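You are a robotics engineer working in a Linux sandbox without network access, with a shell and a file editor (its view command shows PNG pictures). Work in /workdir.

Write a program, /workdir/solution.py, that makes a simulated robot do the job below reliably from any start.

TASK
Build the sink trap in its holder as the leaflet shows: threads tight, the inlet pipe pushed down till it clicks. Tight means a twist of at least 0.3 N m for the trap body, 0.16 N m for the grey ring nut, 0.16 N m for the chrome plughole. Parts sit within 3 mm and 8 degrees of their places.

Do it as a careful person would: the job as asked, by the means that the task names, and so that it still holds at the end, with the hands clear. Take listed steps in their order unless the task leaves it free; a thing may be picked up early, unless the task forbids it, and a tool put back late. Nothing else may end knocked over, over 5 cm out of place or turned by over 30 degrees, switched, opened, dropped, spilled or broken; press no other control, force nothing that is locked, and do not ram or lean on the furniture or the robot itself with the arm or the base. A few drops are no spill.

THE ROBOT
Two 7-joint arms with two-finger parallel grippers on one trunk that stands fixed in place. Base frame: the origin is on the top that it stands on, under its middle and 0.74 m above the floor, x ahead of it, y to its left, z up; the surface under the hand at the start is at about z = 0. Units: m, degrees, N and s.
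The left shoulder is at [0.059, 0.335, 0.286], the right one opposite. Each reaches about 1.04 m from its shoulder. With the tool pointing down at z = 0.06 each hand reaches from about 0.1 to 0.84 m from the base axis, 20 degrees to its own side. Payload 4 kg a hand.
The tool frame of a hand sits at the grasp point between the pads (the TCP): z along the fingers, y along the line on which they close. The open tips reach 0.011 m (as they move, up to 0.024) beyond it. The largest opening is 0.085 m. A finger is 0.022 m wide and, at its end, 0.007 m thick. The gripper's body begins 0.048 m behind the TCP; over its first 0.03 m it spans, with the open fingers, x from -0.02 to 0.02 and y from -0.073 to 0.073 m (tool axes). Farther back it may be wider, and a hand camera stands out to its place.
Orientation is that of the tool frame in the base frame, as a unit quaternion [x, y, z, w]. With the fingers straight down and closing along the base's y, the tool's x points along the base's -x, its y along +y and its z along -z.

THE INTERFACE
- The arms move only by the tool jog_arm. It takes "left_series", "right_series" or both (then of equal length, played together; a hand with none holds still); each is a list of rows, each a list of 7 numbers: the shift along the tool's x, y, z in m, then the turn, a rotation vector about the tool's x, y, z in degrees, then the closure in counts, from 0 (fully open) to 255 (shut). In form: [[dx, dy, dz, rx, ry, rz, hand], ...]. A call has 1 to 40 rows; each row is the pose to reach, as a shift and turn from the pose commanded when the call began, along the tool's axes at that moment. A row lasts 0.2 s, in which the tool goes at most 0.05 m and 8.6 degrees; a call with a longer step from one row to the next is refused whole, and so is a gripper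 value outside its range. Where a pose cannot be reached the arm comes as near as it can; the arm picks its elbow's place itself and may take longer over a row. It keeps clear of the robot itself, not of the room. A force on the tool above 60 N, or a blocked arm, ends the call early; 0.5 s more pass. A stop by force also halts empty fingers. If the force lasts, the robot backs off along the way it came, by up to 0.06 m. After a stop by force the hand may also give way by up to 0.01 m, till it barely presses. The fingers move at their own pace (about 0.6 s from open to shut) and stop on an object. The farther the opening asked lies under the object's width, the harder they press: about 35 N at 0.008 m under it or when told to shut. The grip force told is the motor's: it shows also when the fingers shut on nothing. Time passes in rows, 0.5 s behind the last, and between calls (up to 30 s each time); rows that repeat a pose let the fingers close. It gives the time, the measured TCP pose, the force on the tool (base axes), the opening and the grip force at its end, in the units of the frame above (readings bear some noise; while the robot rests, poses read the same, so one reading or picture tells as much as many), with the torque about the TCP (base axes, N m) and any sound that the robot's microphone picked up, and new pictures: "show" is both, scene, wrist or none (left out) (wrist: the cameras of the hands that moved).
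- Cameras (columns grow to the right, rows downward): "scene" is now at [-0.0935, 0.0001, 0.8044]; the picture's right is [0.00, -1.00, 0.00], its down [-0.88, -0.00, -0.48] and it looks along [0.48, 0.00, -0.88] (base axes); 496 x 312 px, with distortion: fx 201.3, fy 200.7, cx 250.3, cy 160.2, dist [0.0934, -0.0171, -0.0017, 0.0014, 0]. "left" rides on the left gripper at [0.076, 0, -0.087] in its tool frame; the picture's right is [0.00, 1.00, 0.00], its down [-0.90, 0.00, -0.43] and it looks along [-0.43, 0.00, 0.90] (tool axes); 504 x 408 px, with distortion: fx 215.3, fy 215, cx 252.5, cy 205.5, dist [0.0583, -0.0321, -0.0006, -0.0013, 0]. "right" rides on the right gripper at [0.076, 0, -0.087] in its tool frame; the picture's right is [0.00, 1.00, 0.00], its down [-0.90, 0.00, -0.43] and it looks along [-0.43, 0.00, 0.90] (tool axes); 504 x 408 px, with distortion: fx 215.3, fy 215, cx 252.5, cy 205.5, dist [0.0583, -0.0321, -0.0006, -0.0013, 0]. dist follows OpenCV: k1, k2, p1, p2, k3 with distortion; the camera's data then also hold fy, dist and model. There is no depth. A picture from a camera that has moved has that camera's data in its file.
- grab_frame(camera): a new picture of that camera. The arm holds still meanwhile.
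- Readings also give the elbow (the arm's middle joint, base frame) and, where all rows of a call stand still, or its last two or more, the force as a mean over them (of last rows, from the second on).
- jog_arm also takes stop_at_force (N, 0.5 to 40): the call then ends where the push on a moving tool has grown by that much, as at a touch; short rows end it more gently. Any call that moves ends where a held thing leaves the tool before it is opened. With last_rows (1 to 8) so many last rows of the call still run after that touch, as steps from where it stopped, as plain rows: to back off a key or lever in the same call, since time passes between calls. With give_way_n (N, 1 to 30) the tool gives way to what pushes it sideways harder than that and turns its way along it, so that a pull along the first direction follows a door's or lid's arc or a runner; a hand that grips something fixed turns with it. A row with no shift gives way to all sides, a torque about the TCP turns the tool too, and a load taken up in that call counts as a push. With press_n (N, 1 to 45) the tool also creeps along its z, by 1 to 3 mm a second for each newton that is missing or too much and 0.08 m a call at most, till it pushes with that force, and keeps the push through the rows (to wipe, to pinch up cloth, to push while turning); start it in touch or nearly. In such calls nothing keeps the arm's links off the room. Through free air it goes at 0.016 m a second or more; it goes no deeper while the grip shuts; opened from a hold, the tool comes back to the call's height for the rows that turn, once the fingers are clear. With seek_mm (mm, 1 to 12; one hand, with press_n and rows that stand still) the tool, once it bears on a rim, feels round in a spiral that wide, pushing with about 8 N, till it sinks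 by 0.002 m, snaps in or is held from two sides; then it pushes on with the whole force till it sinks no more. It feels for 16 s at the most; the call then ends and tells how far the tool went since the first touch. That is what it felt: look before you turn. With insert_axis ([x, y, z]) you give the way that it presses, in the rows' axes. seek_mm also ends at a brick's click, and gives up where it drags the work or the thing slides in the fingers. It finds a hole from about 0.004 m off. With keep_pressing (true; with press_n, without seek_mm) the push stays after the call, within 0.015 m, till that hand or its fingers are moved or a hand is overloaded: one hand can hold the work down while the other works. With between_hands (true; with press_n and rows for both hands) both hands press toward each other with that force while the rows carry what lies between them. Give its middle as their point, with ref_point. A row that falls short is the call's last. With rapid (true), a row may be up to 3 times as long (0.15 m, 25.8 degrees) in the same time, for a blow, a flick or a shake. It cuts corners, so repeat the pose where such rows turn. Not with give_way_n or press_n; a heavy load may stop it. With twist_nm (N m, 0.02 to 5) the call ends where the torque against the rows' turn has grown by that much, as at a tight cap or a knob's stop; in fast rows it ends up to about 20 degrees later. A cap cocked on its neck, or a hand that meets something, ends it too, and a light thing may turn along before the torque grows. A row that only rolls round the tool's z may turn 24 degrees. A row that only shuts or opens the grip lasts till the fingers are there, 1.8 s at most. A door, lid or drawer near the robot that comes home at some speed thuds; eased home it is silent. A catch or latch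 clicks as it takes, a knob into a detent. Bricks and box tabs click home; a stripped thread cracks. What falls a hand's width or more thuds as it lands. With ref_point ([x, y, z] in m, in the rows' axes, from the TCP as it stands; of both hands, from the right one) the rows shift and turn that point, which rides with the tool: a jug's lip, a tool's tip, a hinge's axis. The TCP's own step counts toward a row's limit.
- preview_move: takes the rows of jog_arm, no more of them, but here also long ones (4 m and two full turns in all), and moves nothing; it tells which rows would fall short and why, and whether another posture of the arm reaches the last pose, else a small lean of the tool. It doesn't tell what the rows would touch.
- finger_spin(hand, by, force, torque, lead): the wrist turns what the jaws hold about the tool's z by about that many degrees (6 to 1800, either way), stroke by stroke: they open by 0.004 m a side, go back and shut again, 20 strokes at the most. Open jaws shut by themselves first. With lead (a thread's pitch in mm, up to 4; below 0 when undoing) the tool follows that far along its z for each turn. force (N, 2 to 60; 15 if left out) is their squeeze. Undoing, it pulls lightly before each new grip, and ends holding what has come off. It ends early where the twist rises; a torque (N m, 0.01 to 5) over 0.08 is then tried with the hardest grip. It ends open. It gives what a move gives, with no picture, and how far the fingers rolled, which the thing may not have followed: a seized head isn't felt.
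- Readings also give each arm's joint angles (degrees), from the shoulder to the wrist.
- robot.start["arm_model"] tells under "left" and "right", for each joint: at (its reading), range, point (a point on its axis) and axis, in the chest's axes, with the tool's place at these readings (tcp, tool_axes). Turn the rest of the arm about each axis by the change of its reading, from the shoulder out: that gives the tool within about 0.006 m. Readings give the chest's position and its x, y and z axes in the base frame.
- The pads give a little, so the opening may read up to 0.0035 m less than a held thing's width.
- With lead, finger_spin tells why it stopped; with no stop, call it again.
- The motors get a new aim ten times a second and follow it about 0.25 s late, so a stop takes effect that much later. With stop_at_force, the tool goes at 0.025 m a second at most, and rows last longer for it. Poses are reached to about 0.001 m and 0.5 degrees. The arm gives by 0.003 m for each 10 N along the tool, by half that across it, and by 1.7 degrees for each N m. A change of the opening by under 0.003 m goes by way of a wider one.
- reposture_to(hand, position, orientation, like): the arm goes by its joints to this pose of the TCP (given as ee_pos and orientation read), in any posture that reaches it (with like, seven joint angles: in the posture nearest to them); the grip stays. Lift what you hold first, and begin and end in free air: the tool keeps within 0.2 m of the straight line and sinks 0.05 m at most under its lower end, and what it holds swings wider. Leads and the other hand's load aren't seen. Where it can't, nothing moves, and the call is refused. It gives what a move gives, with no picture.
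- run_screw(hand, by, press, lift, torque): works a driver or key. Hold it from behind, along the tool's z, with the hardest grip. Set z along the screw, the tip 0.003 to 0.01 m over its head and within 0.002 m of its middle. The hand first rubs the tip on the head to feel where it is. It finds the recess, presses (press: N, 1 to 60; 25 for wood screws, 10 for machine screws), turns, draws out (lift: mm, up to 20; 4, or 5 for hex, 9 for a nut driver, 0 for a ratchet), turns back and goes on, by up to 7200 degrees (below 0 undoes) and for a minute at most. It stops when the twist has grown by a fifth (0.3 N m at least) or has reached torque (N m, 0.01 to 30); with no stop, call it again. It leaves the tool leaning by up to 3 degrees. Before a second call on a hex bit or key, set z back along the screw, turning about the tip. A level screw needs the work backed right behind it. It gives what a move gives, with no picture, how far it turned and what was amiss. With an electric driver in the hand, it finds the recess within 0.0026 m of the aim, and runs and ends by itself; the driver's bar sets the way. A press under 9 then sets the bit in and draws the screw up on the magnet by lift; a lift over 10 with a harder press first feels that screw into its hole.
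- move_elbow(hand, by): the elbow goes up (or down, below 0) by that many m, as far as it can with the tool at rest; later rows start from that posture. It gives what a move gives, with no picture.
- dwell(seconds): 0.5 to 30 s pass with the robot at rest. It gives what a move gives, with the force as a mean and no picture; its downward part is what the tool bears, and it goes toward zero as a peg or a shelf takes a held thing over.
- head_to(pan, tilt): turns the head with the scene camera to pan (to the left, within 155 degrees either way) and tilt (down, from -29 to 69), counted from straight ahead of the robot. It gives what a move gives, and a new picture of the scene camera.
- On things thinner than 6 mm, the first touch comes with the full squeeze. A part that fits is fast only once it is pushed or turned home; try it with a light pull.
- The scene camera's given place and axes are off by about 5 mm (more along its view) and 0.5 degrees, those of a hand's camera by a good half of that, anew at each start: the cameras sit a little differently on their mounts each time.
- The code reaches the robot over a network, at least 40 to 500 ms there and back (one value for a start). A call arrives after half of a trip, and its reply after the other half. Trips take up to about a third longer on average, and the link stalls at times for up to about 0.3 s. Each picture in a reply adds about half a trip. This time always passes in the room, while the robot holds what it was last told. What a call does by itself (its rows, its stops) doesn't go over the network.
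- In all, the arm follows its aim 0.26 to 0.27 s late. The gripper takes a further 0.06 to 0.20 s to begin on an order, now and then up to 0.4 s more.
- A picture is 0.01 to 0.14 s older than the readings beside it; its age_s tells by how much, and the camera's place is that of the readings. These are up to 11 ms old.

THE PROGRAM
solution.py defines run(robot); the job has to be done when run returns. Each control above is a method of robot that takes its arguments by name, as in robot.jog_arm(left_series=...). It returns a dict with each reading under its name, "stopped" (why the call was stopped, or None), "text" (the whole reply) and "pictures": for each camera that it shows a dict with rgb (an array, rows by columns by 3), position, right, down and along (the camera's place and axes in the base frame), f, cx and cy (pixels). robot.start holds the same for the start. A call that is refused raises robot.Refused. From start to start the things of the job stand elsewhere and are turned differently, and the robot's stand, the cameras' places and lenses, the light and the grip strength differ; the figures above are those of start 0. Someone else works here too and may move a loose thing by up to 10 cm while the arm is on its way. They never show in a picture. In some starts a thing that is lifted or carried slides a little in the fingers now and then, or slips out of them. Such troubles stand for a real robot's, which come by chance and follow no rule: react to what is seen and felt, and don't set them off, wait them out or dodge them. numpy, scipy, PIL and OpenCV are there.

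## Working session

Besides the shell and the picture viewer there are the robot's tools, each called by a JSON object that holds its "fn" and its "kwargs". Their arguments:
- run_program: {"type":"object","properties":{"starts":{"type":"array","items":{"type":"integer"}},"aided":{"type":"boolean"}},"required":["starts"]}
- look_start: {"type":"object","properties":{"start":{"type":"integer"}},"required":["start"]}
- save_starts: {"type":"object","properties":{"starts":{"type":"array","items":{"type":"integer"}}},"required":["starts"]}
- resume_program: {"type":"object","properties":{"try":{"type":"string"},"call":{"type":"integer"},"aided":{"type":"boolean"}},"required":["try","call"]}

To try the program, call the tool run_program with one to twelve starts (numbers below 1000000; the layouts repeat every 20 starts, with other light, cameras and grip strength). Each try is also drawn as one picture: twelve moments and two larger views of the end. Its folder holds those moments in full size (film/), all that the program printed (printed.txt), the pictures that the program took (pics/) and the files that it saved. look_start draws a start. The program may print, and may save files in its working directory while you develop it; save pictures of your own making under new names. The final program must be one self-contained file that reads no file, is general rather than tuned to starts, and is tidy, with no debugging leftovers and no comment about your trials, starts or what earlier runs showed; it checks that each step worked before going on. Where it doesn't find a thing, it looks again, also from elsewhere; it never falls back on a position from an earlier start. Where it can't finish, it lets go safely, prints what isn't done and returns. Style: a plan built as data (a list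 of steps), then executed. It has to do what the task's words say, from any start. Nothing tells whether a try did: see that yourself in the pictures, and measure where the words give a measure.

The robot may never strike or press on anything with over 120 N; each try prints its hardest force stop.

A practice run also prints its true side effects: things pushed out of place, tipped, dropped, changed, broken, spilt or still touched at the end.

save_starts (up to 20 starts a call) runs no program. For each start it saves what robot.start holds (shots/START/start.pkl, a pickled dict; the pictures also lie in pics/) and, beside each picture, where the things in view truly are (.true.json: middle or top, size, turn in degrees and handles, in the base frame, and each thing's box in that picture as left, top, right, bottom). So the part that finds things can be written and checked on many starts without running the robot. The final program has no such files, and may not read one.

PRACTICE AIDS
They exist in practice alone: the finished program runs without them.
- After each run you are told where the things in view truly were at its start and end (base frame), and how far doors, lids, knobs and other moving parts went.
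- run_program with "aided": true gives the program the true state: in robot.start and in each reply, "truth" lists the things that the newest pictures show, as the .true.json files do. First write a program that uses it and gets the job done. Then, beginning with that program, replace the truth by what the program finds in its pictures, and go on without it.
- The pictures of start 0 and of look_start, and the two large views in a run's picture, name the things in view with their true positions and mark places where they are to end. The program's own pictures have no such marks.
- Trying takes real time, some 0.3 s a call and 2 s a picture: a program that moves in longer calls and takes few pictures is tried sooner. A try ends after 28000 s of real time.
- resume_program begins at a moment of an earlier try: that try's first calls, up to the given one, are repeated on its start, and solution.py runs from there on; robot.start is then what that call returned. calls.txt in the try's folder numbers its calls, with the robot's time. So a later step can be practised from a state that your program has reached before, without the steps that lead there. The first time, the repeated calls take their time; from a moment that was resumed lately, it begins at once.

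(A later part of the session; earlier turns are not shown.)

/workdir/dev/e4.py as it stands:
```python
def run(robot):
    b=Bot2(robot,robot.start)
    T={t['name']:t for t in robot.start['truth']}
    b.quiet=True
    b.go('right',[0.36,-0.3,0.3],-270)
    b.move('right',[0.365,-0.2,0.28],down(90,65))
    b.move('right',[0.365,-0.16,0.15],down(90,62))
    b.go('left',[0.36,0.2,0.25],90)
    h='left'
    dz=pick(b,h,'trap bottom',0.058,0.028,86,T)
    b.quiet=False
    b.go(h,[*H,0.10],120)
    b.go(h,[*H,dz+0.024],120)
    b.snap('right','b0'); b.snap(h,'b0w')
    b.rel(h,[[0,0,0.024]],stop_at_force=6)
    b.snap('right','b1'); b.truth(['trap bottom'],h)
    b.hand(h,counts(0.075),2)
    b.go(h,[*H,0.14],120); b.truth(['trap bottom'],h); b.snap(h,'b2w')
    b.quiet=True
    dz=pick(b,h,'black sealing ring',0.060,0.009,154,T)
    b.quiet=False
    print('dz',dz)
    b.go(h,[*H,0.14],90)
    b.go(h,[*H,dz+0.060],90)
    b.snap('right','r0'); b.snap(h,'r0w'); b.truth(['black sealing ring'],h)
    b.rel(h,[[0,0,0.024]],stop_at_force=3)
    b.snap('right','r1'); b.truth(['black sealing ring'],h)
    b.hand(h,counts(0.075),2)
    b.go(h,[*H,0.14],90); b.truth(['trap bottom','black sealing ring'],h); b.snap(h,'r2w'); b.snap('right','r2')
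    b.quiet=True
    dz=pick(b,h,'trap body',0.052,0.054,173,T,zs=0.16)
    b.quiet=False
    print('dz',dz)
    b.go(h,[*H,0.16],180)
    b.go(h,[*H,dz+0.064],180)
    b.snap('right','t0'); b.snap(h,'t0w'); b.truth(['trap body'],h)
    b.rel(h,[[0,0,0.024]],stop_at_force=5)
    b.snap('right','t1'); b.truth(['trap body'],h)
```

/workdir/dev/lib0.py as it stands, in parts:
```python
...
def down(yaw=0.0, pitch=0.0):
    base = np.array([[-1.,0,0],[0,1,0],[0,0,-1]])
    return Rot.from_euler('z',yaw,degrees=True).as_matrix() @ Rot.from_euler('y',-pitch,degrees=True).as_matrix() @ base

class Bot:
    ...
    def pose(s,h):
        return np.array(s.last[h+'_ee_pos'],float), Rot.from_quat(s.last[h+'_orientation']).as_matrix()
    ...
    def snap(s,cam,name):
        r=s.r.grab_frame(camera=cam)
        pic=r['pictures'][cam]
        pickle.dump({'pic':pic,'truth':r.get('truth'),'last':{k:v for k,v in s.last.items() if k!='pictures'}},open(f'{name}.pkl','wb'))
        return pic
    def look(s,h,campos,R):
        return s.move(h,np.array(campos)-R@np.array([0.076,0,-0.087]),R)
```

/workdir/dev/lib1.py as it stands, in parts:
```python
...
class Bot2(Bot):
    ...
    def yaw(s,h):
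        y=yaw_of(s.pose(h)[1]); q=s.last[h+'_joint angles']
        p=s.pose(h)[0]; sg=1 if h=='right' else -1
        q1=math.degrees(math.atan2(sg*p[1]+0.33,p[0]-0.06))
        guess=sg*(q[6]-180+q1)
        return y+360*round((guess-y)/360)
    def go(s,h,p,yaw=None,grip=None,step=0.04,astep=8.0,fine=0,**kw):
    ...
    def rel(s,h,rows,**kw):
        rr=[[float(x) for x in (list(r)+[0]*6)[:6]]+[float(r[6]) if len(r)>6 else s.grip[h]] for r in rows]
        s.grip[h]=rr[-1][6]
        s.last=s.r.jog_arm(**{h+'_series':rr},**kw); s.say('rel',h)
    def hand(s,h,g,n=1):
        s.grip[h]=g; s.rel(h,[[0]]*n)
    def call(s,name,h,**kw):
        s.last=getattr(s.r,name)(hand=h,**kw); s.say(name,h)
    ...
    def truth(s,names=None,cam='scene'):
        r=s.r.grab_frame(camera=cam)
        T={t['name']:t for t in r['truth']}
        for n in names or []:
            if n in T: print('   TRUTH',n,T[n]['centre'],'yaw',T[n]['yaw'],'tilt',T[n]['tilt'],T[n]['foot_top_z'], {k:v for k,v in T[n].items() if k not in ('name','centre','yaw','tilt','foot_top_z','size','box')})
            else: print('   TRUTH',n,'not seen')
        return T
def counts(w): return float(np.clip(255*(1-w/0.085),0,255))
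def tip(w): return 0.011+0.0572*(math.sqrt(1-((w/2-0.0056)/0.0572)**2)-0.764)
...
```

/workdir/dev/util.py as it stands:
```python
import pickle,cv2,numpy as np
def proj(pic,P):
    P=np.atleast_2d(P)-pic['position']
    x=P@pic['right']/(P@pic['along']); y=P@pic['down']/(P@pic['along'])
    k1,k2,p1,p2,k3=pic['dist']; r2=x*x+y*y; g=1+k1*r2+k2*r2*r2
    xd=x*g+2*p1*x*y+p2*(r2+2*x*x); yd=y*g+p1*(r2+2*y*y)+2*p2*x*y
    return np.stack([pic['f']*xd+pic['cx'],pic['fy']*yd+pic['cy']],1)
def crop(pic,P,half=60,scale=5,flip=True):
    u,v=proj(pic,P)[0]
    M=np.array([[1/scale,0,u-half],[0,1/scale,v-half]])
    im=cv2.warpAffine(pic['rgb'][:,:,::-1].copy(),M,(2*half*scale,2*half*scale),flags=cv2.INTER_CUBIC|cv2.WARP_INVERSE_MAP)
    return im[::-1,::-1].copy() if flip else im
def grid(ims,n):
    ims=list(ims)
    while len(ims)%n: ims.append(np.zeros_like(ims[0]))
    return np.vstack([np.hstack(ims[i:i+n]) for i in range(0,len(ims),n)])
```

{"fn": "resume_program", "kwargs": {"try": "runs/006_start0", "call": 7, "aided": true}}

```text
start 0: the program ran to its end; ended at 24 s after 8 calls; force stops 0; side effects: none; picture: runs/008_start0/film.png
truly, at the start (base frame, m): trap bottom middle [0.401, 0.115, 0.026], turned -4.0 degrees; black sealing ring middle [0.26, 0.038, 0.012], turned -116.0 degrees; red seal middle [0.243, 0.147, 0.006], turned -42.0 degrees; blue stopper middle [0.349, -0.192, 0.014], turned 151.0 degrees; trap body middle [0.488, 0.224, 0.036], turned -7.0 degrees; grey ring nut middle [0.272, -0.132, 0.009], turned -175.0 degrees; inlet pipe middle [0.179, -0.251, 0.036], turned 103.0 degrees; chrome plughole middle [0.268, -0.226, 0.014], turned -169.0 degrees; trap leaflet middle [0.593, -0.127, 0.133], turned -93.0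 degrees; red scrap tray middle [0.298, 0.36, 0.009], turned -90.0 degrees; seal rest middle [0.26, 0.038, 0.005], turned -116.0 degrees; cross handle middle [0.368, 0.54, 0.142], turned -90.0 degrees; brass tap head middle [0.368, 0.54, 0.111], turned -90.0 degrees; tap leaflet middle [0.631, 0.52, 0.133], turned -90.0 degrees
truly, at the end (base frame, m): trap bottom middle [0.354, 0.14, 0.026], turned -9.0 degrees; black sealing ring middle [0.26, 0.038, 0.012], turned -116.0 degrees; red seal middle [0.243, 0.147, 0.006], turned -42.0 degrees; blue stopper middle [0.349, -0.192, 0.014], turned 151.0 degrees; trap body middle [0.488, 0.224, 0.036], turned -7.0 degrees; grey ring nut middle [0.272, -0.132, 0.009], turned -175.0 degrees; inlet pipe middle [0.179, -0.251, 0.036], turned 103.0 degrees; chrome plughole middle [0.268, -0.226, 0.014], turned -169.0 degrees; seal rest middle [0.26, 0.038, 0.005], turned -116.0 degrees; trap leaflet middle [0.593, -0.127, 0.133], turned -93.0 degrees; red scrap tray middle [0.298, 0.36, 0.009], turned -90.0 degrees; brass tap head middle [0.368, 0.54, 0.111], turned -90.0 degrees; pale dowel middle [0.258, -0.568, 0.049], turned -90.0 degrees
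0.125 18.9
   TRUTH trap bottom [0.401, 0.115, 0.026] yaw -4.0 tilt 0 [0.0, 0.052] {}
0.11 20.4
   TRUTH trap bottom [0.354, 0.14, 0.026] yaw -9.0 tilt 0 [0.0, 0.052] {}
0.095 21.9
   TRUTH trap bottom [0.354, 0.14, 0.026] yaw -9.0 tilt 0 [0.0, 0.052] {}
0.08 23.3
   TRUTH trap bottom [0.354, 0.14, 0.026] yaw -9.0 tilt 0 [0.0, 0.052] {}
```

```bash
cd /workdir; cat >> dev/lib1.py <<'E'
def pick(b,h,n,w,ztip,yaw,T,zs=0.14,sq=0.010):
    p=np.array(T[n]['centre']); top=T[n]['foot_top_z'][1]
    yf=yaw if callable(yaw) else (lambda t: yaw)
    t=T[n]
    b.go(h,[p[0],p[1],zs],yf(t),grip=counts(w+0.020))
    for k in range(3):
        b.go(h,[p[0],p[1],top+0.03],yf(t))
        t=b.truth([n],h)[n]; q=np.array(t['centre'])
        if np.linalg.norm(q-p)<0.003: break
        p=q
    b.go(h,[p[0],p[1],ztip+tip(w)],yf(t))
    b.hand(h,counts(w-sq),3)
    off=b.pose(h)[0]-np.array([p[0],p[1],t['foot_top_z'][0]])
    b.go(h,[p[0],p[1],zs])
    print('picked',n,b.last[h+'_finger_gap'],b.last[h+'_finger_force'],off[2])
    return off[2]
E
sed -i "s/0.028,86,T)/0.028,lambda t:t['yaw']+90,T)/" dev/e4.py
cat dev/lib0.py dev/kin.py dev/lib1.py dev/e4.py > solution.py
```

```text
(no output)
```

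{"fn": "run_program", "kwargs": {"starts": [0], "aided": true}}

```text
start 0: the program ran to its end; ended at 70 s after 55 calls; force stops 0; side effects: trap body is still touched; picture: runs/009_start0/film.png
truly, at the start (base frame, m): trap bottom middle [0.401, 0.115, 0.026], turned -4.0 degrees; black sealing ring middle [0.26, 0.038, 0.012], turned -116.0 degrees; red seal middle [0.243, 0.147, 0.006], turned -42.0 degrees; blue stopper middle [0.349, -0.192, 0.014], turned 151.0 degrees; trap body middle [0.488, 0.224, 0.036], turned -7.0 degrees; grey ring nut middle [0.272, -0.132, 0.009], turned -175.0 degrees; inlet pipe middle [0.179, -0.251, 0.036], turned 103.0 degrees; chrome plughole middle [0.268, -0.226, 0.014], turned -169.0 degrees; trap leaflet middle [0.593, -0.127, 0.133], turned -93.0 degrees; red scrap tray middle [0.298, 0.36, 0.009], turned -90.0 degrees; seal rest middle [0.26, 0.038, 0.005], turned -116.0 degrees; cross handle middle [0.368, 0.54, 0.142], turned -90.0 degrees; brass tap head middle [0.368, 0.54, 0.111], turned -90.0 degrees; tap leaflet middle [0.631, 0.52, 0.133], turned -90.0 degrees
truly, at the end (base frame, m): trap bottom middle [0.367, -0.03, 0.032], turned 30.0 degrees; black sealing ring middle [0.365, -0.03, 0.054], turned -180.0 degrees; red seal middle [0.243, 0.147, 0.006], turned -42.0 degrees; blue stopper middle [0.349, -0.192, 0.014], turned 151.0 degrees; trap body middle [0.364, -0.03, 0.094], turned 0.0 degrees; grey ring nut middle [0.272, -0.132, 0.009], turned -175.0 degrees; inlet pipe middle [0.179, -0.251, 0.036], turned 103.0 degrees; chrome plughole middle [0.268, -0.226, 0.014], turned -169.0 degrees; seal rest middle [0.26, 0.038, 0.005], turned -116.0 degrees; trap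 leaflet middle [0.593, -0.127, 0.133], turned -93.0 degrees; red scrap tray middle [0.298, 0.36, 0.009], turned -90.0 degrees; pale dowel middle [0.258, -0.568, 0.049], turned -90.0 degrees
.02, -0.04, 0.01] g0.0746/0.1 J[44, 41, -9, 100, 10, 40, 2]
go l t33.4 p[0.3645, -0.029, 0.141] yaw119.6 tilt[ 0.2 -0.4] F[0.2, 0.5, -0.2] T[0.0, -0.02, -0.03] g0.0746/0.0 J[42, 32, -12, 96, 8, 52, 4]
   TRUTH trap bottom [0.367, -0.03, 0.032] yaw 30.0 tilt 0 [0.006, 0.058] {}
   TRUTH black sealing ring [0.26, 0.038, 0.012] yaw -116.0 tilt 0 [0.01, 0.014] {}
picked black sealing ring 0.0598 29.2 0.0186
dz 0.0186
go l t45.2 p[0.3662, -0.0323, 0.1389] yaw89.8 tilt[-0.2 -0.2] F[1.1, 0.0, 0.1] T[0.04, 0.01, 0.04] g0.0598/29.5 J[37, 34, -20, 95, 13, 53, 29]
go l t46.4 p[0.364, -0.0303, 0.0788] yaw90.0 tilt[ 0.3 -0.2] F[-0.4, 0.3, -0.3] T[-0.02, 0.0, 0.03] g0.0598/29.8 J[38, 39, -18, 99, 16, 44, 26]
   TRUTH black sealing ring [0.364, -0.031, 0.063] yaw 180.0 tilt 2 [0.059, 0.066] {}
rel l t49.1 p[0.3636, -0.0308, 0.0751] yaw90.2 tilt[ 0.4 -0.2] F[0.1, 0.7, 1.6] T[0.0, -0.06, -0.01] g0.0598/29.4 J[39, 40, -17, 99, 16, 43, 26]
      stopped in row 1 (left hand): the force on the tool changed by as much as was asked; the commanded pose now lies on the row's line, as far along as the tool got
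   TRUTH black sealing ring [0.364, -0.031, 0.059] yaw 180.0 tilt 3 [0.055, 0.064] {}
rel l t51.6 p[0.3636, -0.0308, 0.075] yaw90.0 tilt[ 0.4 -0.2] F[-0.5, 0.6, 0.2] T[-0.02, -0.03, 0.03] g0.0756/0.0 J[39, 40, -17, 99, 16, 43, 26]
go l t52.8 p[0.3648, -0.0305, 0.1411] yaw90.2 tilt[-0.1  0.1] F[0.6, -0.4, 0.8] T[0.02, 0.01, 0.02] g0.0756/0.0 J[37, 34, -20, 95, 14, 54, 28]
   TRUTH trap bottom [0.367, -0.03, 0.032] yaw 30.0 tilt 0 [0.006, 0.058] {}
   TRUTH black sealing ring [0.365, -0.031, 0.055] yaw 180.0 tilt 18 [0.042, 0.068] {}
   TRUTH trap body [0.488, 0.224, 0.036] yaw -7.0 tilt 0 [0.0, 0.072] {}
picked trap body 0.0525 31.3 0.075
dz 0.075
go l t65.7 p[0.3651, -0.0307, 0.1613] yaw179.8 tilt[ 0.1 -0. ] F[-0.9, 0.2, 0.0] T[0.0, -0.01, -0.03] g0.0525/30.7 J[50, 30, 1, 94, 0, 55, -49]
go l t66.7 p[0.3652, -0.0303, 0.1394] yaw180.2 tilt[0.1 0. ] F[-0.2, -0.7, -0.6] T[-0.02, 0.0, 0.05] g0.0525/31.2 J[50, 32, 1, 96, -1, 52, -49]
   TRUTH trap body [0.364, -0.03, 0.1] yaw 0.0 tilt 0 [0.064, 0.136] {}
rel l t69.4 p[0.364, -0.0296, 0.1331] yaw180.2 tilt[-0.   0.1] F[-1.0, 0.4, 0.2] T[0.08, 0.03, 0.0] g0.0525/31.0 J[50, 33, 1, 96, -1, 51, -49]
      stopped in row 1 (left hand): the force on the tool changed by as much as was asked; the commanded pose now lies on the row's line, as far along as the tool got
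   TRUTH trap body [0.364, -0.03, 0.094] yaw 0.0 tilt 0 [0.058, 0.13] {}
```

```bash
cd /workdir; head -12 runs/009_start0/printed.txt | cut -c1-220; cat >> dev/util.py <<'E'
def side(pic,c,half=0.05,res=0.00022):
    n=int(2*half/res); g=(np.arange(n)+.5)*res-half
    v=np.array(c)-pic['position']; v[2]=0; v/=np.linalg.norm(v); r=np.cross(v,[0,0,1])
    Z,U=np.meshgrid(-g,g,indexing='ij')
    P=np.array(c)+U.reshape(-1,1)*r+Z.reshape(-1,1)*np.array([0,0,1])
    uv=proj(pic,P).astype(np.float32)
    im=cv2.remap(pic['rgb'][:,:,::-1].copy(),uv[:,0].reshape(n,n),uv[:,1].reshape(n,n),cv2.INTER_CUBIC)
    for k in range(-9,10):
        t=int((half+k*0.01)/res)
        cv2.line(im,(t,0),(t,8 if k else 16),(0,255,255)); cv2.line(im,(0,t),(8 if k else 16,t),(0,255,255)); cv2.line(im,(t,n-1),(t,n-9 if k else n-17),(0,255,255)); cv2.line(im,(n-1,t),(n-9 if k else n-17,t),(0,255,255))
    return im
def ortho(pic,c,z,half=0.08,res=0.0002):
    n=int(2*half/res); g=(np.arange(n)+.5)*res-half
    X,Y=np.meshgrid(c[0]-g,c[1]-g,indexing='ij')
    uv=proj(pic,np.stack([X.ravel(),Y.ravel(),np.full(X.size,z)],1)).astype(np.float32)
    return cv2.remap(pic['rgb'][:,:,::-1].copy(),uv[:,0].reshape(n,n),uv[:,1].reshape(n,n),cv2.INTER_CUBIC)
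def L(run,n):
    import glob
    return pickle.load(open(glob.glob(f'/workdir/runs/{run:03d}_*')[0]+f'/{n}.pkl','rb'))
E
python3 - <<'E'
import sys; sys.path.insert(0,'/workdir/dev')
from util import *
cv2.imwrite('/workdir/pics/t.png',grid([side(L(9,n)['pic'],[0.366,-0.03,0.05],res=0.00025) for n in ['b0','b1','r0','r1','r2','t0','t1']],4))
E
```

```text
   TRUTH trap bottom [0.401, 0.115, 0.026] yaw -4.0 tilt 0 [0.0, 0.052] {}
picked trap bottom 0.0582 29.8 0.0471
go l t25.7 p[0.3649, -0.031, 0.0996] yaw119.9 tilt[-0.1  0.2] F[-0.8, -0.2, -0.5] T[-0.02, -0.02, -0.04] g0.0582/30.1 J[43, 37, -10, 98, 8, 47, 3]
go l t26.7 p[0.3648, -0.0308, 0.0718] yaw119.9 tilt[0.4 0.3] F[0.0, 0.2, -1.4] T[0.01, -0.03, -0.02] g0.0582/30.0 J[44, 39, -9, 99, 10, 42, 2]
rel l t29.5 p[0.3666, -0.0296, 0.0532] yaw120.3 tilt[0.6 0.2] F[1.4, -0.5, 0.2] T[0.04, -0.06, 0.09] g0.0582/30.2 J[44, 41, -9, 100, 10, 39, 1]
      stopped in row 1 (left hand): the force on the tool changed by as much as was asked; the commanded pose now lies on the row's line, as far along as the tool got
   TRUTH trap bottom [0.367, -0.03, 0.032] yaw 30.0 tilt 1 [0.006, 0.059] {}
rel l t32.0 p[0.3646, -0.0308, 0.0534] yaw120.3 tilt[0.1 0.2] F[-0.1, -0.1, -0.1] T[-0.02, -0.04, 0.01] g0.0746/0.1 J[44, 41, -9, 100, 10, 40, 2]
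go l t33.4 p[0.3645, -0.029, 0.141] yaw119.6 tilt[ 0.2 -0.4] F[0.2, 0.5, -0.2] T[0.0, -0.02, -0.03] g0.0746/0.0 J[42, 32, -12, 96, 8, 52, 4]
   TRUTH trap bottom [0.367, -0.03, 0.032] yaw 30.0 tilt 0 [0.006, 0.058] {}
   TRUTH black sealing ring [0.26, 0.038, 0.012] yaw -116.0 tilt 0 [0.01, 0.014] {}
picked black sealing ring 0.0598 29.2 0.0186
```

View /workdir/pics/t.png

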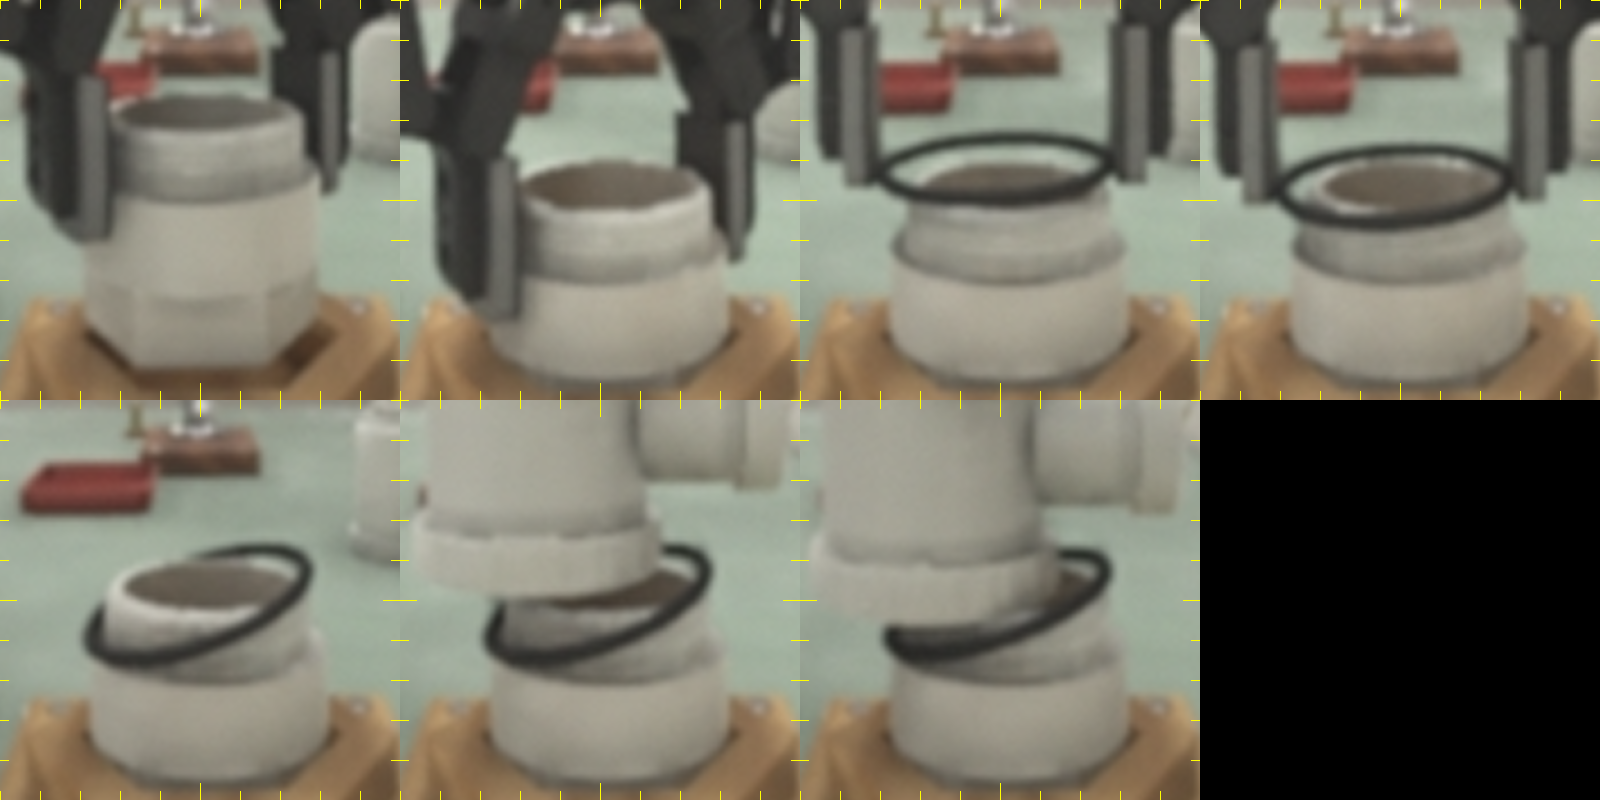

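```bash
cd /workdir; python3 - <<'E'
s=open('dev/lib1.py').read()
i=s.index('def pick'); s=s[:i]
s+='''
def axis_of(t):
    q=np.array(t['centre'],float)
    if t['name']=='trap body':
        a=math.radians(t['yaw']); q[:2]-=0.014*np.array([math.cos(a),math.sin(a)])
    return q
def pick(b,h,n,w,ztip,yaw,T,zs=0.14,sq=0.010):
    t=T[n]; p=axis_of(t); top=t['foot_top_z'][1]
    yf=yaw if callable(yaw) else (lambda t: yaw)
    qq=b.quiet; b.quiet=True
    b.go(h,[p[0],p[1],zs],yf(t),grip=counts(w+0.020))
    for k in range(3):
        b.go(h,[p[0],p[1],top+0.03],yf(t))
        t=b.truth([n],h)[n]; q=axis_of(t)
        if np.linalg.norm(q-p)<0.003: break
        p=q
    b.go(h,[p[0],p[1],ztip+tip(w)],yf(t))
    b.hand(h,counts(w-sq),3)
    off=b.pose(h)[0]-np.array([p[0],p[1],t['foot_top_z'][0]])
    b.go(h,[p[0],p[1],zs])
    print('picked',n,b.last[h+'_finger_gap'],b.last[h+'_finger_force'],off[2]); b.quiet=qq
    return off[2]
H=np.array([0.3670,-0.0297])
'''
open('dev/lib1.py','w').write(s)
E
sed -i "s/\[0,0,0.024\]\],stop_at_force=3/[0,0,0.020]],stop_at_force=3/" dev/e4.py
cat >> dev/e4.py <<'E'
    b.rel(h,[[0]]*3,press_n=8); b.truth(['trap body'],h)
    for k in range(12):
        b.rel(h,[[0,0,0,0,0,5*i] for i in range(1,4)],press_n=6,twist_nm=0.3); b.truth(['trap body'],h)
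    b.snap('right','t2')
E
cat dev/lib0.py dev/kin.py dev/lib1.py dev/e4.py > solution.py
```

```text
(no output)
```

{"fn": "run_program", "kwargs": {"starts": [0], "aided": true}}

```text
start 0: the program ran to its end; ended at 95 s after 82 calls; force stops 0; side effects: trap body is still touched; picture: runs/010_start0/film.png
truly, at the start (base frame, m): trap bottom middle [0.401, 0.115, 0.026], turned -4.0 degrees; black sealing ring middle [0.26, 0.038, 0.012], turned -116.0 degrees; red seal middle [0.243, 0.147, 0.006], turned -42.0 degrees; blue stopper middle [0.349, -0.192, 0.014], turned 151.0 degrees; trap body middle [0.488, 0.224, 0.036], turned -7.0 degrees; grey ring nut middle [0.272, -0.132, 0.009], turned -175.0 degrees; inlet pipe middle [0.179, -0.251, 0.036], turned 103.0 degrees; chrome plughole middle [0.268, -0.226, 0.014], turned -169.0 degrees; trap leaflet middle [0.593, -0.127, 0.133], turned -93.0 degrees; red scrap tray middle [0.298, 0.36, 0.009], turned -90.0 degrees; seal rest middle [0.26, 0.038, 0.005], turned -116.0 degrees; cross handle middle [0.368, 0.54, 0.142], turned -90.0 degrees; brass tap head middle [0.368, 0.54, 0.111], turned -90.0 degrees; tap leaflet middle [0.631, 0.52, 0.133], turned -90.0 degrees
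truly, at the end (base frame, m): trap bottom middle [0.368, -0.03, 0.032], turned 27.0 degrees; black sealing ring middle [0.368, -0.03, 0.046], turned 178.0 degrees; red seal middle [0.243, 0.147, 0.006], turned -42.0 degrees; blue stopper middle [0.349, -0.192, 0.014], turned 151.0 degrees; trap body middle [0.354, -0.03, 0.09], turned -180.0 degrees; grey ring nut middle [0.272, -0.132, 0.009], turned -175.0 degrees; inlet pipe middle [0.179, -0.251, 0.036], turned 103.0 degrees; chrome plughole middle [0.268, -0.226, 0.014], turned -169.0 degrees; seal rest middle [0.26, 0.038, 0.005], turned -116.0 degrees; trap leaflet middle [0.593, -0.127, 0.133], turned -93.0 degrees; red scrap tray middle [0.298, 0.36, 0.009], turned -90.0 degrees; pale dowel middle [0.258, -0.568, 0.049], turned -90.0 degrees
 -0.033, 0.091] yaw -15.0 tilt 1 [0.055, 0.128] {}
rel l t75.5 p[0.3679, -0.0297, 0.1301] yaw150.3 tilt[ 0.2 -0.2] F[0.3, -0.4, 5.9] T[0.09, -0.08, 0.06] g0.0539/35.2 J[44, 33, -8, 96, 5, 50, -24]
   TRUTH trap body [0.379, -0.036, 0.091] yaw -30.0 tilt 1 [0.055, 0.128] {}
rel l t77.4 p[0.3678, -0.0297, 0.1301] yaw135.0 tilt[ 0.2 -0.3] F[0.6, -0.4, 5.5] T[0.1, -0.07, 0.07] g0.0539/34.8 J[42, 34, -12, 96, 8, 50, -12]
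   TRUTH trap body [0.377, -0.039, 0.091] yaw -45.0 tilt 1 [0.055, 0.128] {}
rel l t79.3 p[0.3682, -0.0302, 0.1299] yaw120.0 tilt[ 0.2 -0.4] F[2.0, -0.8, 5.8] T[0.02, -0.09, 0.01] g0.0539/34.7 J[39, 34, -16, 96, 11, 51, 1]
   TRUTH trap body [0.375, -0.042, 0.091] yaw -60.0 tilt 0 [0.055, 0.127] {}
rel l t81.2 p[0.3679, -0.0306, 0.1298] yaw105.2 tilt[ 0.2 -0.3] F[1.4, -1.7, 6.0] T[0.07, -0.07, 0.03] g0.0539/34.9 J[36, 35, -20, 96, 14, 52, 13]
   TRUTH trap body [0.371, -0.044, 0.091] yaw -75.0 tilt 0 [0.055, 0.127] {}
rel l t83.0 p[0.3672, -0.0306, 0.1294] yaw90.2 tilt[ 0.2 -0.4] F[0.3, -1.1, 4.3] T[-0.02, 0.03, 0.06] g0.0539/34.9 J[34, 35, -24, 96, 17, 52, 25]
   TRUTH trap body [0.367, -0.044, 0.091] yaw -90.0 tilt 0 [0.054, 0.127] {}
rel l t84.9 p[0.3673, -0.0309, 0.1293] yaw75.3 tilt[ 0.1 -0.2] F[1.3, -1.5, 5.1] T[-0.07, -0.03, 0.05] g0.0539/34.4 J[32, 36, -28, 96, 20, 53, 38]
   TRUTH trap body [0.364, -0.044, 0.091] yaw -105.0 tilt 0 [0.054, 0.127] {}
rel l t86.7 p[0.3674, -0.0305, 0.1292] yaw60.3 tilt[ 0.1 -0.4] F[0.4, -1.8, 6.0] T[0.04, -0.04, 0.02] g0.0539/35.1 J[29, 37, -32, 96, 23, 54, 50]
   TRUTH trap body [0.361, -0.042, 0.09] yaw -120.0 tilt 0 [0.054, 0.127] {}
rel l t88.6 p[0.3669, -0.0303, 0.1291] yaw45.0 tilt[ 0.2 -0.4] F[-0.1, -1.4, 5.4] T[-0.03, 0.12, 0.06] g0.0539/35.1 J[27, 38, -36, 96, 26, 54, 63]
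   TRUTH trap body [0.358, -0.04, 0.09] yaw -135.0 tilt 0 [0.054, 0.127] {}
rel l t90.5 p[0.3667, -0.03, 0.129] yaw30.3 tilt[ 0.1 -0.4] F[-0.5, 0.1, 5.4] T[0.08, 0.07, 0.01] g0.0539/34.3 J[25, 40, -40, 96, 30, 55, 75]
   TRUTH trap body [0.355, -0.037, 0.09] yaw -150.0 tilt 0 [0.054, 0.126] {}
rel l t92.4 p[0.3665, -0.0297, 0.129] yaw15.2 tilt[ 0.  -0.3] F[0.1, -0.5, 5.1] T[0.05, 0.09, 0.04] g0.0539/34.6 J[22, 41, -44, 96, 33, 56, 87]
   TRUTH trap body [0.354, -0.033, 0.09] yaw -165.0 tilt 0 [0.054, 0.126] {}
rel l t94.2 p[0.3665, -0.0297, 0.1288] yaw0.2 tilt[ 0.2 -0.2] F[-1.1, -0.5, 5.8] T[0.16, 0.09, 0.03] g0.0539/35.5 J[21, 42, -47, 96, 36, 58, 100]
   TRUTH trap body [0.354, -0.03, 0.09] yaw -180.0 tilt 0 [0.054, 0.126] {}
```

```bash
cd /workdir; sed -n 9,30p runs/010_start0/printed.txt | cut -c1-200
```

```text
go l t33.3 p[0.3669, -0.0286, 0.1403] yaw120.3 tilt[-0.2 -0.1] F[0.3, 0.6, -0.4] T[0.0, -0.01, -0.03] g0.0746/0.0 J[42, 33, -11, 95, 7, 53, 4]
   TRUTH trap bottom [0.368, -0.03, 0.032] yaw 29.0 tilt 0 [0.006, 0.058] {}
   TRUTH black sealing ring [0.26, 0.038, 0.012] yaw -116.0 tilt 0 [0.01, 0.014] {}
picked black sealing ring 0.0597 29.1 0.018500000000000003
dz 0.018500000000000003
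go l t45.0 p[0.368, -0.0313, 0.1392] yaw90.4 tilt[-0.2  0.2] F[1.0, 0.1, -0.1] T[0.02, 0.0, 0.04] g0.0597/29.4 J[37, 34, -20, 94, 14, 54, 28]
go l t46.2 p[0.3666, -0.03, 0.078] yaw89.8 tilt[ 0.1 -0.1] F[-1.2, -0.4, 0.1] T[-0.01, 0.0, -0.01] g0.0597/29.1 J[38, 40, -18, 99, 16, 44, 26]
   TRUTH black sealing ring [0.367, -0.03, 0.063] yaw -180.0 tilt 2 [0.059, 0.066] {}
rel l t49.4 p[0.3665, -0.03, 0.0633] yaw89.8 tilt[ 0.1 -0.1] F[0.3, 0.0, 1.6] T[-0.01, 0.05, -0.02] g0.0597/28.6 J[38, 41, -17, 99, 17, 42, 26]
      stopped in row 1 (left hand): the force on the tool changed by as much as was asked; the commanded pose now lies on the row's line, as far along as the tool got
   TRUTH black sealing ring [0.367, -0.03, 0.047] yaw -180.0 tilt 2 [0.044, 0.051] {}
rel l t51.9 p[0.3666, -0.03, 0.0633] yaw89.8 tilt[ 0.1 -0.1] F[0.0, 0.3, -0.3] T[0.04, 0.01, 0.0] g0.0755/0.1 J[38, 41, -17, 99, 17, 42, 26]
go l t53.1 p[0.3668, -0.0295, 0.1402] yaw90.0 tilt[ 0.2 -0.2] F[0.0, -0.2, -0.4] T[0.01, 0.04, -0.01] g0.0755/0.1 J[36, 34, -20, 95, 14, 53, 28]
   TRUTH trap bottom [0.367, -0.03, 0.032] yaw 30.0 tilt 0 [0.006, 0.058] {}
   TRUTH black sealing ring [0.367, -0.03, 0.046] yaw -180.0 tilt 0 [0.044, 0.048] {}
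   TRUTH trap body [0.488, 0.224, 0.036] yaw -7.0 tilt 0 [0.0, 0.072] {}
picked trap body 0.0539 34.5 0.0752
dz 0.0752
go l t65.6 p[0.3669, -0.0301, 0.1603] yaw179.8 tilt[0.  0.1] F[-0.2, 0.7, -0.6] T[-0.02, 0.03, -0.01] g0.0539/34.9 J[50, 31, 0, 94, 0, 56, -49]
go l t66.7 p[0.3669, -0.0285, 0.1389] yaw180.2 tilt[ 0.  -0.1] F[-0.5, 0.2, -0.5] T[-0.01, -0.03, -0.04] g0.0539/35.0 J[50, 32, 0, 96, 0, 52, -49]
   TRUTH trap body [0.38, -0.029, 0.1] yaw 0.0 tilt 0 [0.064, 0.137] {}
rel l t69.5 p[0.3672, -0.0291, 0.1305] yaw180.1 tilt[ 0.2 -0.2] F[1.0, -0.5, -0.2] T[-0.02, -0.08, -0.05] g0.0539/34.5 J[50, 33, 1, 96, 0, 50, -49]
```

```bash
cd /workdir; cat > dev/e6.py <<'E'
def run(robot):
    b=Bot2(robot,robot.start)
    h='left'
    b.hand(h,counts(0.064),2)
    p=b.pose(h)[0]
    b.go(h,[p[0],p[1],p[2]+0.003],150)
    b.snap('right','s0')
    for k in range(4):
        b.call('finger_spin',h,by=360,force=20,torque=0.4,lead=3)
        b.truth(['trap body','trap bottom'],h)
        print({k:v for k,v in b.last.items() if not k.startswith(('left_','right_','chest','head','text','truth','pictures'))})
    b.snap('right','s1')
E
cat dev/lib0.py dev/kin.py dev/lib1.py dev/e6.py > solution.py
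```

```text
(no output)
```

{"fn": "resume_program", "kwargs": {"try": "runs/010_start0", "call": 82, "aided": true}}

```text
start 0: the program ran to its end; ended at 196 s after 12 calls; force stops 0; side effects: none; picture: runs/011_start0/film.png
truly, at the start (base frame, m): trap bottom middle [0.401, 0.115, 0.026], turned -4.0 degrees; black sealing ring middle [0.26, 0.038, 0.012], turned -116.0 degrees; red seal middle [0.243, 0.147, 0.006], turned -42.0 degrees; blue stopper middle [0.349, -0.192, 0.014], turned 151.0 degrees; trap body middle [0.488, 0.224, 0.036], turned -7.0 degrees; grey ring nut middle [0.272, -0.132, 0.009], turned -175.0 degrees; inlet pipe middle [0.179, -0.251, 0.036], turned 103.0 degrees; chrome plughole middle [0.268, -0.226, 0.014], turned -169.0 degrees; trap leaflet middle [0.593, -0.127, 0.133], turned -93.0 degrees; red scrap tray middle [0.298, 0.36, 0.009], turned -90.0 degrees; seal rest middle [0.26, 0.038, 0.005], turned -116.0 degrees; cross handle middle [0.368, 0.54, 0.142], turned -90.0 degrees; brass tap head middle [0.368, 0.54, 0.111], turned -90.0 degrees; tap leaflet middle [0.631, 0.52, 0.133], turned -90.0 degrees
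truly, at the end (base frame, m): trap bottom middle [0.367, -0.03, 0.032], turned 30.0 degrees; black sealing ring middle [0.367, -0.029, 0.046], turned 178.0 degrees; red seal middle [0.243, 0.147, 0.006], turned -42.0 degrees; blue stopper middle [0.349, -0.192, 0.014], turned 151.0 degrees; trap body middle [0.382, -0.03, 0.085], turned 0.0 degrees; grey ring nut middle [0.272, -0.132, 0.009], turned -175.0 degrees; inlet pipe middle [0.179, -0.251, 0.036], turned 103.0 degrees; chrome plughole middle [0.268, -0.226, 0.014], turned -169.0 degrees; seal rest middle [0.26, 0.038, 0.005], turned -116.0 degrees; trap leaflet middle [0.593, -0.127, 0.133], turned -93.0 degrees; red scrap tray middle [0.298, 0.36, 0.009], turned -90.0 degrees; pale dowel middle [0.258, -0.568, 0.049], turned -90.0 degrees
rel l t95.1 p[0.3661, -0.0294, 0.1297] yaw0.3 tilt[0.2 0. ] F[0.1, -0.6, -0.1] T[-0.01, -0.01, 0.0] g0.0638/0.1 J[21, 42, -47, 95, 36, 58, 100]
go l t99.8 p[0.3672, -0.029, 0.1297] yaw149.8 tilt[-0.5 -0.2] F[-0.3, -0.7, 0.2] T[0.04, -0.01, 0.01] g0.0638/0.0 J[44, 34, -8, 96, 5, 51, -23]
finger_spin l t123.2 p[0.3678, -0.0286, 0.1273] yaw-30.3 tilt[-0.1 -0.3] F[0.6, -0.4, 0.5] T[0.02, -0.02, 0.01] g0.0664/0.0 J[17, 46, -54, 95, 41, 61, 126]
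      fingers rolled: 360.0 / strokes: 3
   TRUTH trap body [0.354, -0.031, 0.088] yaw -176.0 tilt 0 [0.052, 0.124] {}
   TRUTH trap bottom [0.368, -0.03, 0.032] yaw 28.0 tilt 0 [0.006, 0.058] {}
{'stopped': None, 'time': 123.2, 'fingers rolled': 360.0, 'strokes': 3}
finger_spin l t154.8 p[0.3679, -0.029, 0.1265] yaw-30.3 tilt[ 0.4 -0.2] F[-0.4, 0.3, 0.0] T[0.0, -0.02, 0.0] g0.0668/0.1 J[18, 45, -53, 96, 41, 60, 126]
      fingers rolled: 360.0 / strokes: 3
   TRUTH trap body [0.354, -0.032, 0.086] yaw -172.0 tilt 0 [0.05, 0.122] {}
   TRUTH trap bottom [0.368, -0.03, 0.032] yaw 28.0 tilt 0 [0.006, 0.058] {}
{'stopped': None, 'time': 154.8, 'fingers rolled': 360.0, 'strokes': 3}
finger_spin l t182.4 p[0.3676, -0.0295, 0.126] yaw19.3 tilt[ 0.6 -0. ] F[-0.4, -0.4, -0.1] T[0.0, 0.01, 0.02] g0.0668/0.0 J[24, 40, -40, 96, 31, 55, 84]
      fingers rolled: 172.0 / strokes: 3 / stopped: the twist at the wrist rose to the torque asked for
   TRUTH trap body [0.382, -0.03, 0.085] yaw -1.0 tilt 0 [0.049, 0.121] {}
   TRUTH trap bottom [0.368, -0.03, 0.032] yaw 29.0 tilt 0 [0.006, 0.058] {}
{'stopped': 'the twist at the wrist rose to the torque asked for', 'time': 182.4, 'fingers rolled': 172.0, 'strokes': 3}
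finger_spin l t194.9 p[0.3676, -0.0296, 0.1263] yaw11.9 tilt[ 0.8 -0. ] F[-0.7, -0.1, 0.1] T[0.01, 0.03, 0.02] g0.0673/0.1 J[24, 40, -42, 96, 33, 56, 90]
      fingers rolled: 2.0 / strokes: 2 / stopped: the twist at the wrist rose to the torque asked for
   TRUTH trap body [0.382, -0.03, 0.085] yaw 0.0 tilt 0 [0.049, 0.121] {}
   TRUTH trap bottom [0.367, -0.03, 0.032] yaw 30.0 tilt 0 [0.006, 0.058] {}
{'stopped': 'the twist at the wrist rose to the torque asked for', 'time': 194.9, 'fingers rolled': 2.0, 'strokes': 2}
```

```bash
cd /workdir; cat runs/011_start0/printed.txt | cut -c1-600 | head -14
```

```text
rel l t95.1 p[0.3661, -0.0294, 0.1297] yaw0.3 tilt[0.2 0. ] F[0.1, -0.6, -0.1] T[-0.01, -0.01, 0.0] g0.0638/0.1 J[21, 42, -47, 95, 36, 58, 100]
go l t99.8 p[0.3672, -0.029, 0.1297] yaw149.8 tilt[-0.5 -0.2] F[-0.3, -0.7, 0.2] T[0.04, -0.01, 0.01] g0.0638/0.0 J[44, 34, -8, 96, 5, 51, -23]
finger_spin l t123.2 p[0.3678, -0.0286, 0.1273] yaw-30.3 tilt[-0.1 -0.3] F[0.6, -0.4, 0.5] T[0.02, -0.02, 0.01] g0.0664/0.0 J[17, 46, -54, 95, 41, 61, 126]
      fingers rolled: 360.0 / strokes: 3
   TRUTH trap body [0.354, -0.031, 0.088] yaw -176.0 tilt 0 [0.052, 0.124] {}
   TRUTH trap bottom [0.368, -0.03, 0.032] yaw 28.0 tilt 0 [0.006, 0.058] {}
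{'stopped': None, 'time': 123.2, 'fingers rolled': 360.0, 'strokes': 3}
finger_spin l t154.8 p[0.3679, -0.029, 0.1265] yaw-30.3 tilt[ 0.4 -0.2] F[-0.4, 0.3, 0.0] T[0.0, -0.02, 0.0] g0.0668/0.1 J[18, 45, -53, 96, 41, 60, 126]
      fingers rolled: 360.0 / strokes: 3
   TRUTH trap body [0.354, -0.032, 0.086] yaw -172.0 tilt 0 [0.05, 0.122] {}
   TRUTH trap bottom [0.368, -0.03, 0.032] yaw 28.0 tilt 0 [0.006, 0.058] {}
{'stopped': None, 'time': 154.8, 'fingers rolled': 360.0, 'strokes': 3}
finger_spin l t182.4 p[0.3676, -0.0295, 0.126] yaw19.3 tilt[ 0.6 -0. ] F[-0.4, -0.4, -0.1] T[0.0, 0.01, 0.02] g0.0668/0.0 J[24, 40, -40, 96, 31, 55, 84]
      fingers rolled: 172.0 / strokes: 3 / stopped: the twist at the wrist rose to the torque asked for
```

```bash
cd /workdir; cat runs/011_start0/calls.txt | tail -14 | tr '\n' ';'; cat > dev/e7.py <<'E'
def run(robot):
    b=Bot2(robot,robot.start)
    h='left'; b.quiet=True
    b.grip[h]=counts(0.067)
    p=b.pose(h)[0]
    b.go(h,[0.3673,-0.0297,p[2]],150)
    b.hand(h,255,3)
    def st(d):
        b.rel(h,[[0,0,0,0,0,d]]*5)
        print(round(b.yaw(h),1),b.last[h+'_torque'][2],b.last[h+'_contact_force'][2],b.last[h+'_finger_force'],end=' | ')
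    for k in range(8): st(-3)
    print()
    b.truth(['trap body','trap bottom'],h)
    for k in range(22): st(3)
    print()
    b.truth(['trap body','trap bottom'],h)
E
cat dev/lib0.py dev/kin.py dev/lib1.py dev/e7.py > solution.py
```

```text
81 92.5 s grab_frame;82 92.9 s grab_frame;83 95.1 s jog_arm;84 99.8 s jog_arm;85 100.1 s grab_frame;86 123.2 s finger_spin;87 123.5 s grab_frame;88 154.8 s finger_spin;89 155.1 s grab_frame;90 182.4 s finger_spin;91 182.7 s grab_frame;92 194.9 s finger_spin;93 195.2 s grab_frame;94 195.7 s grab_frame;
```

{"fn": "resume_program", "kwargs": {"try": "runs/011_start0", "call": 91, "aided": true}}

```text
start 0: the program ran to its end; ended at 244 s after 34 calls; force stops 0; side effects: trap body is still touched; picture: runs/012_start0/film.png
truly, at the start (base frame, m): trap bottom middle [0.401, 0.115, 0.026], turned -4.0 degrees; black sealing ring middle [0.26, 0.038, 0.012], turned -116.0 degrees; red seal middle [0.243, 0.147, 0.006], turned -42.0 degrees; blue stopper middle [0.349, -0.192, 0.014], turned 151.0 degrees; trap body middle [0.488, 0.224, 0.036], turned -7.0 degrees; grey ring nut middle [0.272, -0.132, 0.009], turned -175.0 degrees; inlet pipe middle [0.179, -0.251, 0.036], turned 103.0 degrees; chrome plughole middle [0.268, -0.226, 0.014], turned -169.0 degrees; trap leaflet middle [0.593, -0.127, 0.133], turned -93.0 degrees; red scrap tray middle [0.298, 0.36, 0.009], turned -90.0 degrees; seal rest middle [0.26, 0.038, 0.005], turned -116.0 degrees; cross handle middle [0.368, 0.54, 0.142], turned -90.0 degrees; brass tap head middle [0.368, 0.54, 0.111], turned -90.0 degrees; tap leaflet middle [0.631, 0.52, 0.133], turned -90.0 degrees
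truly, at the end (base frame, m): trap bottom middle [0.368, -0.03, 0.032], turned 27.0 degrees; black sealing ring middle [0.368, -0.029, 0.046], turned 174.0 degrees; red seal middle [0.243, 0.147, 0.006], turned -42.0 degrees; blue stopper middle [0.349, -0.192, 0.014], turned 151.0 degrees; trap body middle [0.382, -0.031, 0.085], turned -3.0 degrees; grey ring nut middle [0.272, -0.132, 0.009], turned -175.0 degrees; inlet pipe middle [0.179, -0.251, 0.036], turned 103.0 degrees; chrome plughole middle [0.268, -0.226, 0.014], turned -169.0 degrees; seal rest middle [0.26, 0.038, 0.005], turned -116.0 degrees; trap leaflet middle [0.593, -0.127, 0.133], turned -93.0 degrees; red scrap tray middle [0.298, 0.36, 0.009], turned -90.0 degrees; pale dowel middle [0.258, -0.568, 0.049], turned -90.0 degrees
153.1 0.02 0.3 34.4 | 155.4 -0.49 -0.1 34.7 | 158.0 -0.53 0.2 34.8 | 161.2 -0.46 0.0 34.4 | 164.4 -0.45 3.3 34.8 | 167.4 -0.38 2.7 34.7 | 170.8 -0.31 1.9 35.0 | 173.3 -0.25 2.5 34.6 | 
   TRUTH trap body [0.381, -0.024, 0.085] yaw 23.0 tilt 0 [0.049, 0.121] {}
   TRUTH trap bottom [0.368, -0.03, 0.032] yaw 33.0 tilt 0 [0.006, 0.058] {}
171.5 0.01 2.0 34.9 | 168.2 0.0 2.1 34.8 | 165.7 0.28 2.6 34.9 | 162.8 0.35 2.3 34.7 | 159.9 0.4 3.3 34.4 | 156.9 0.47 2.2 34.3 | 154.3 0.48 4.5 34.9 | 151.4 0.52 2.7 34.9 | 148.3 0.56 3.6 33.9 | 145.0 0.5 -0.1 33.5 | 142.6 0.78 0.1 33.4 | 140.2 1.16 0.2 33.8 | 136.9 1.02 0.4 35.3 | 133.7 0.99 1.1 34.5 | 130.7 0.85 -0.7 35.3 | 127.5 0.74 0.8 34.7 | 124.1 0.5 3.0 34.6 | 121.2 0.65 0.0 33.5 | 119.0 0.95 0.0 33.4 | 116.1 1.18 3.3 34.7 | 112.8 0.87 2.5 34.9 | 109.7 0.81 3.4 34.5 | 
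   TRUTH trap body [0.382, -0.031, 0.085] yaw -3.0 tilt 0 [0.048, 0.121] {}
   TRUTH trap bottom [0.368, -0.03, 0.032] yaw 27.0 tilt 0 [0.006, 0.058] {}
```

```bash
cd /workdir
python3 - <<'E'
s=open('/workdir/dev/e4.py').read()
i=s.index("    dz=pick(b,h,'trap body'")
s=s[:i].replace("b.quiet=False","b.quiet=True")+'''    dz=pick(b,h,'trap body',0.052,0.056,173,T,zs=0.16)
    b.quiet=False
    b.go(h,[*H,0.16],90)
    b.go(h,[*H,dz+0.064],90)
    b.rel(h,[[0,0,0.024]],stop_at_force=5)
    b.rel(h,[[0]]*3,press_n=6); b.truth(['trap body'],h)
    b.rel(h,[[0,0,0,0,0,5*i] for i in range(1,13)],press_n=6,twist_nm=0.3); b.truth(['trap body'],h)
    b.call('finger_spin',h,by=1400,force=30,torque=0.7,lead=2)
    b.truth(['trap body','trap bottom'],h)
    b.snap('right','t2')
    b.go(h,[*H,0.2],90); b.snap(h,'t3w')
    b.look('right',[0.367,-0.19,0.16],down(90,65)); b.snap('right','t3')
    dz=pick(b,h,'red seal',0.040,0.006,90,T,zs=0.17)
    b.go(h,[*H,0.17],90)
    b.go(h,[*H,dz+0.126],90); b.snap('right','s0'); b.snap(h,'s0w'); b.truth(['red seal'],h)
    b.rel(h,[[0,0,0.018]],stop_at_force=4); b.snap('right','s1'); b.truth(['red seal'],h)
    b.hand(h,counts(0.055),2)
    b.go(h,[*H,0.2],90); b.snap(h,'s2w'); b.snap('right','s2'); b.truth(['red seal'],h)
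'''
open('/workdir/dev/e8.py','w').write(s)
E
cat dev/lib0.py dev/kin.py dev/lib1.py dev/e8.py > solution.py
```

```text
(no output)
```

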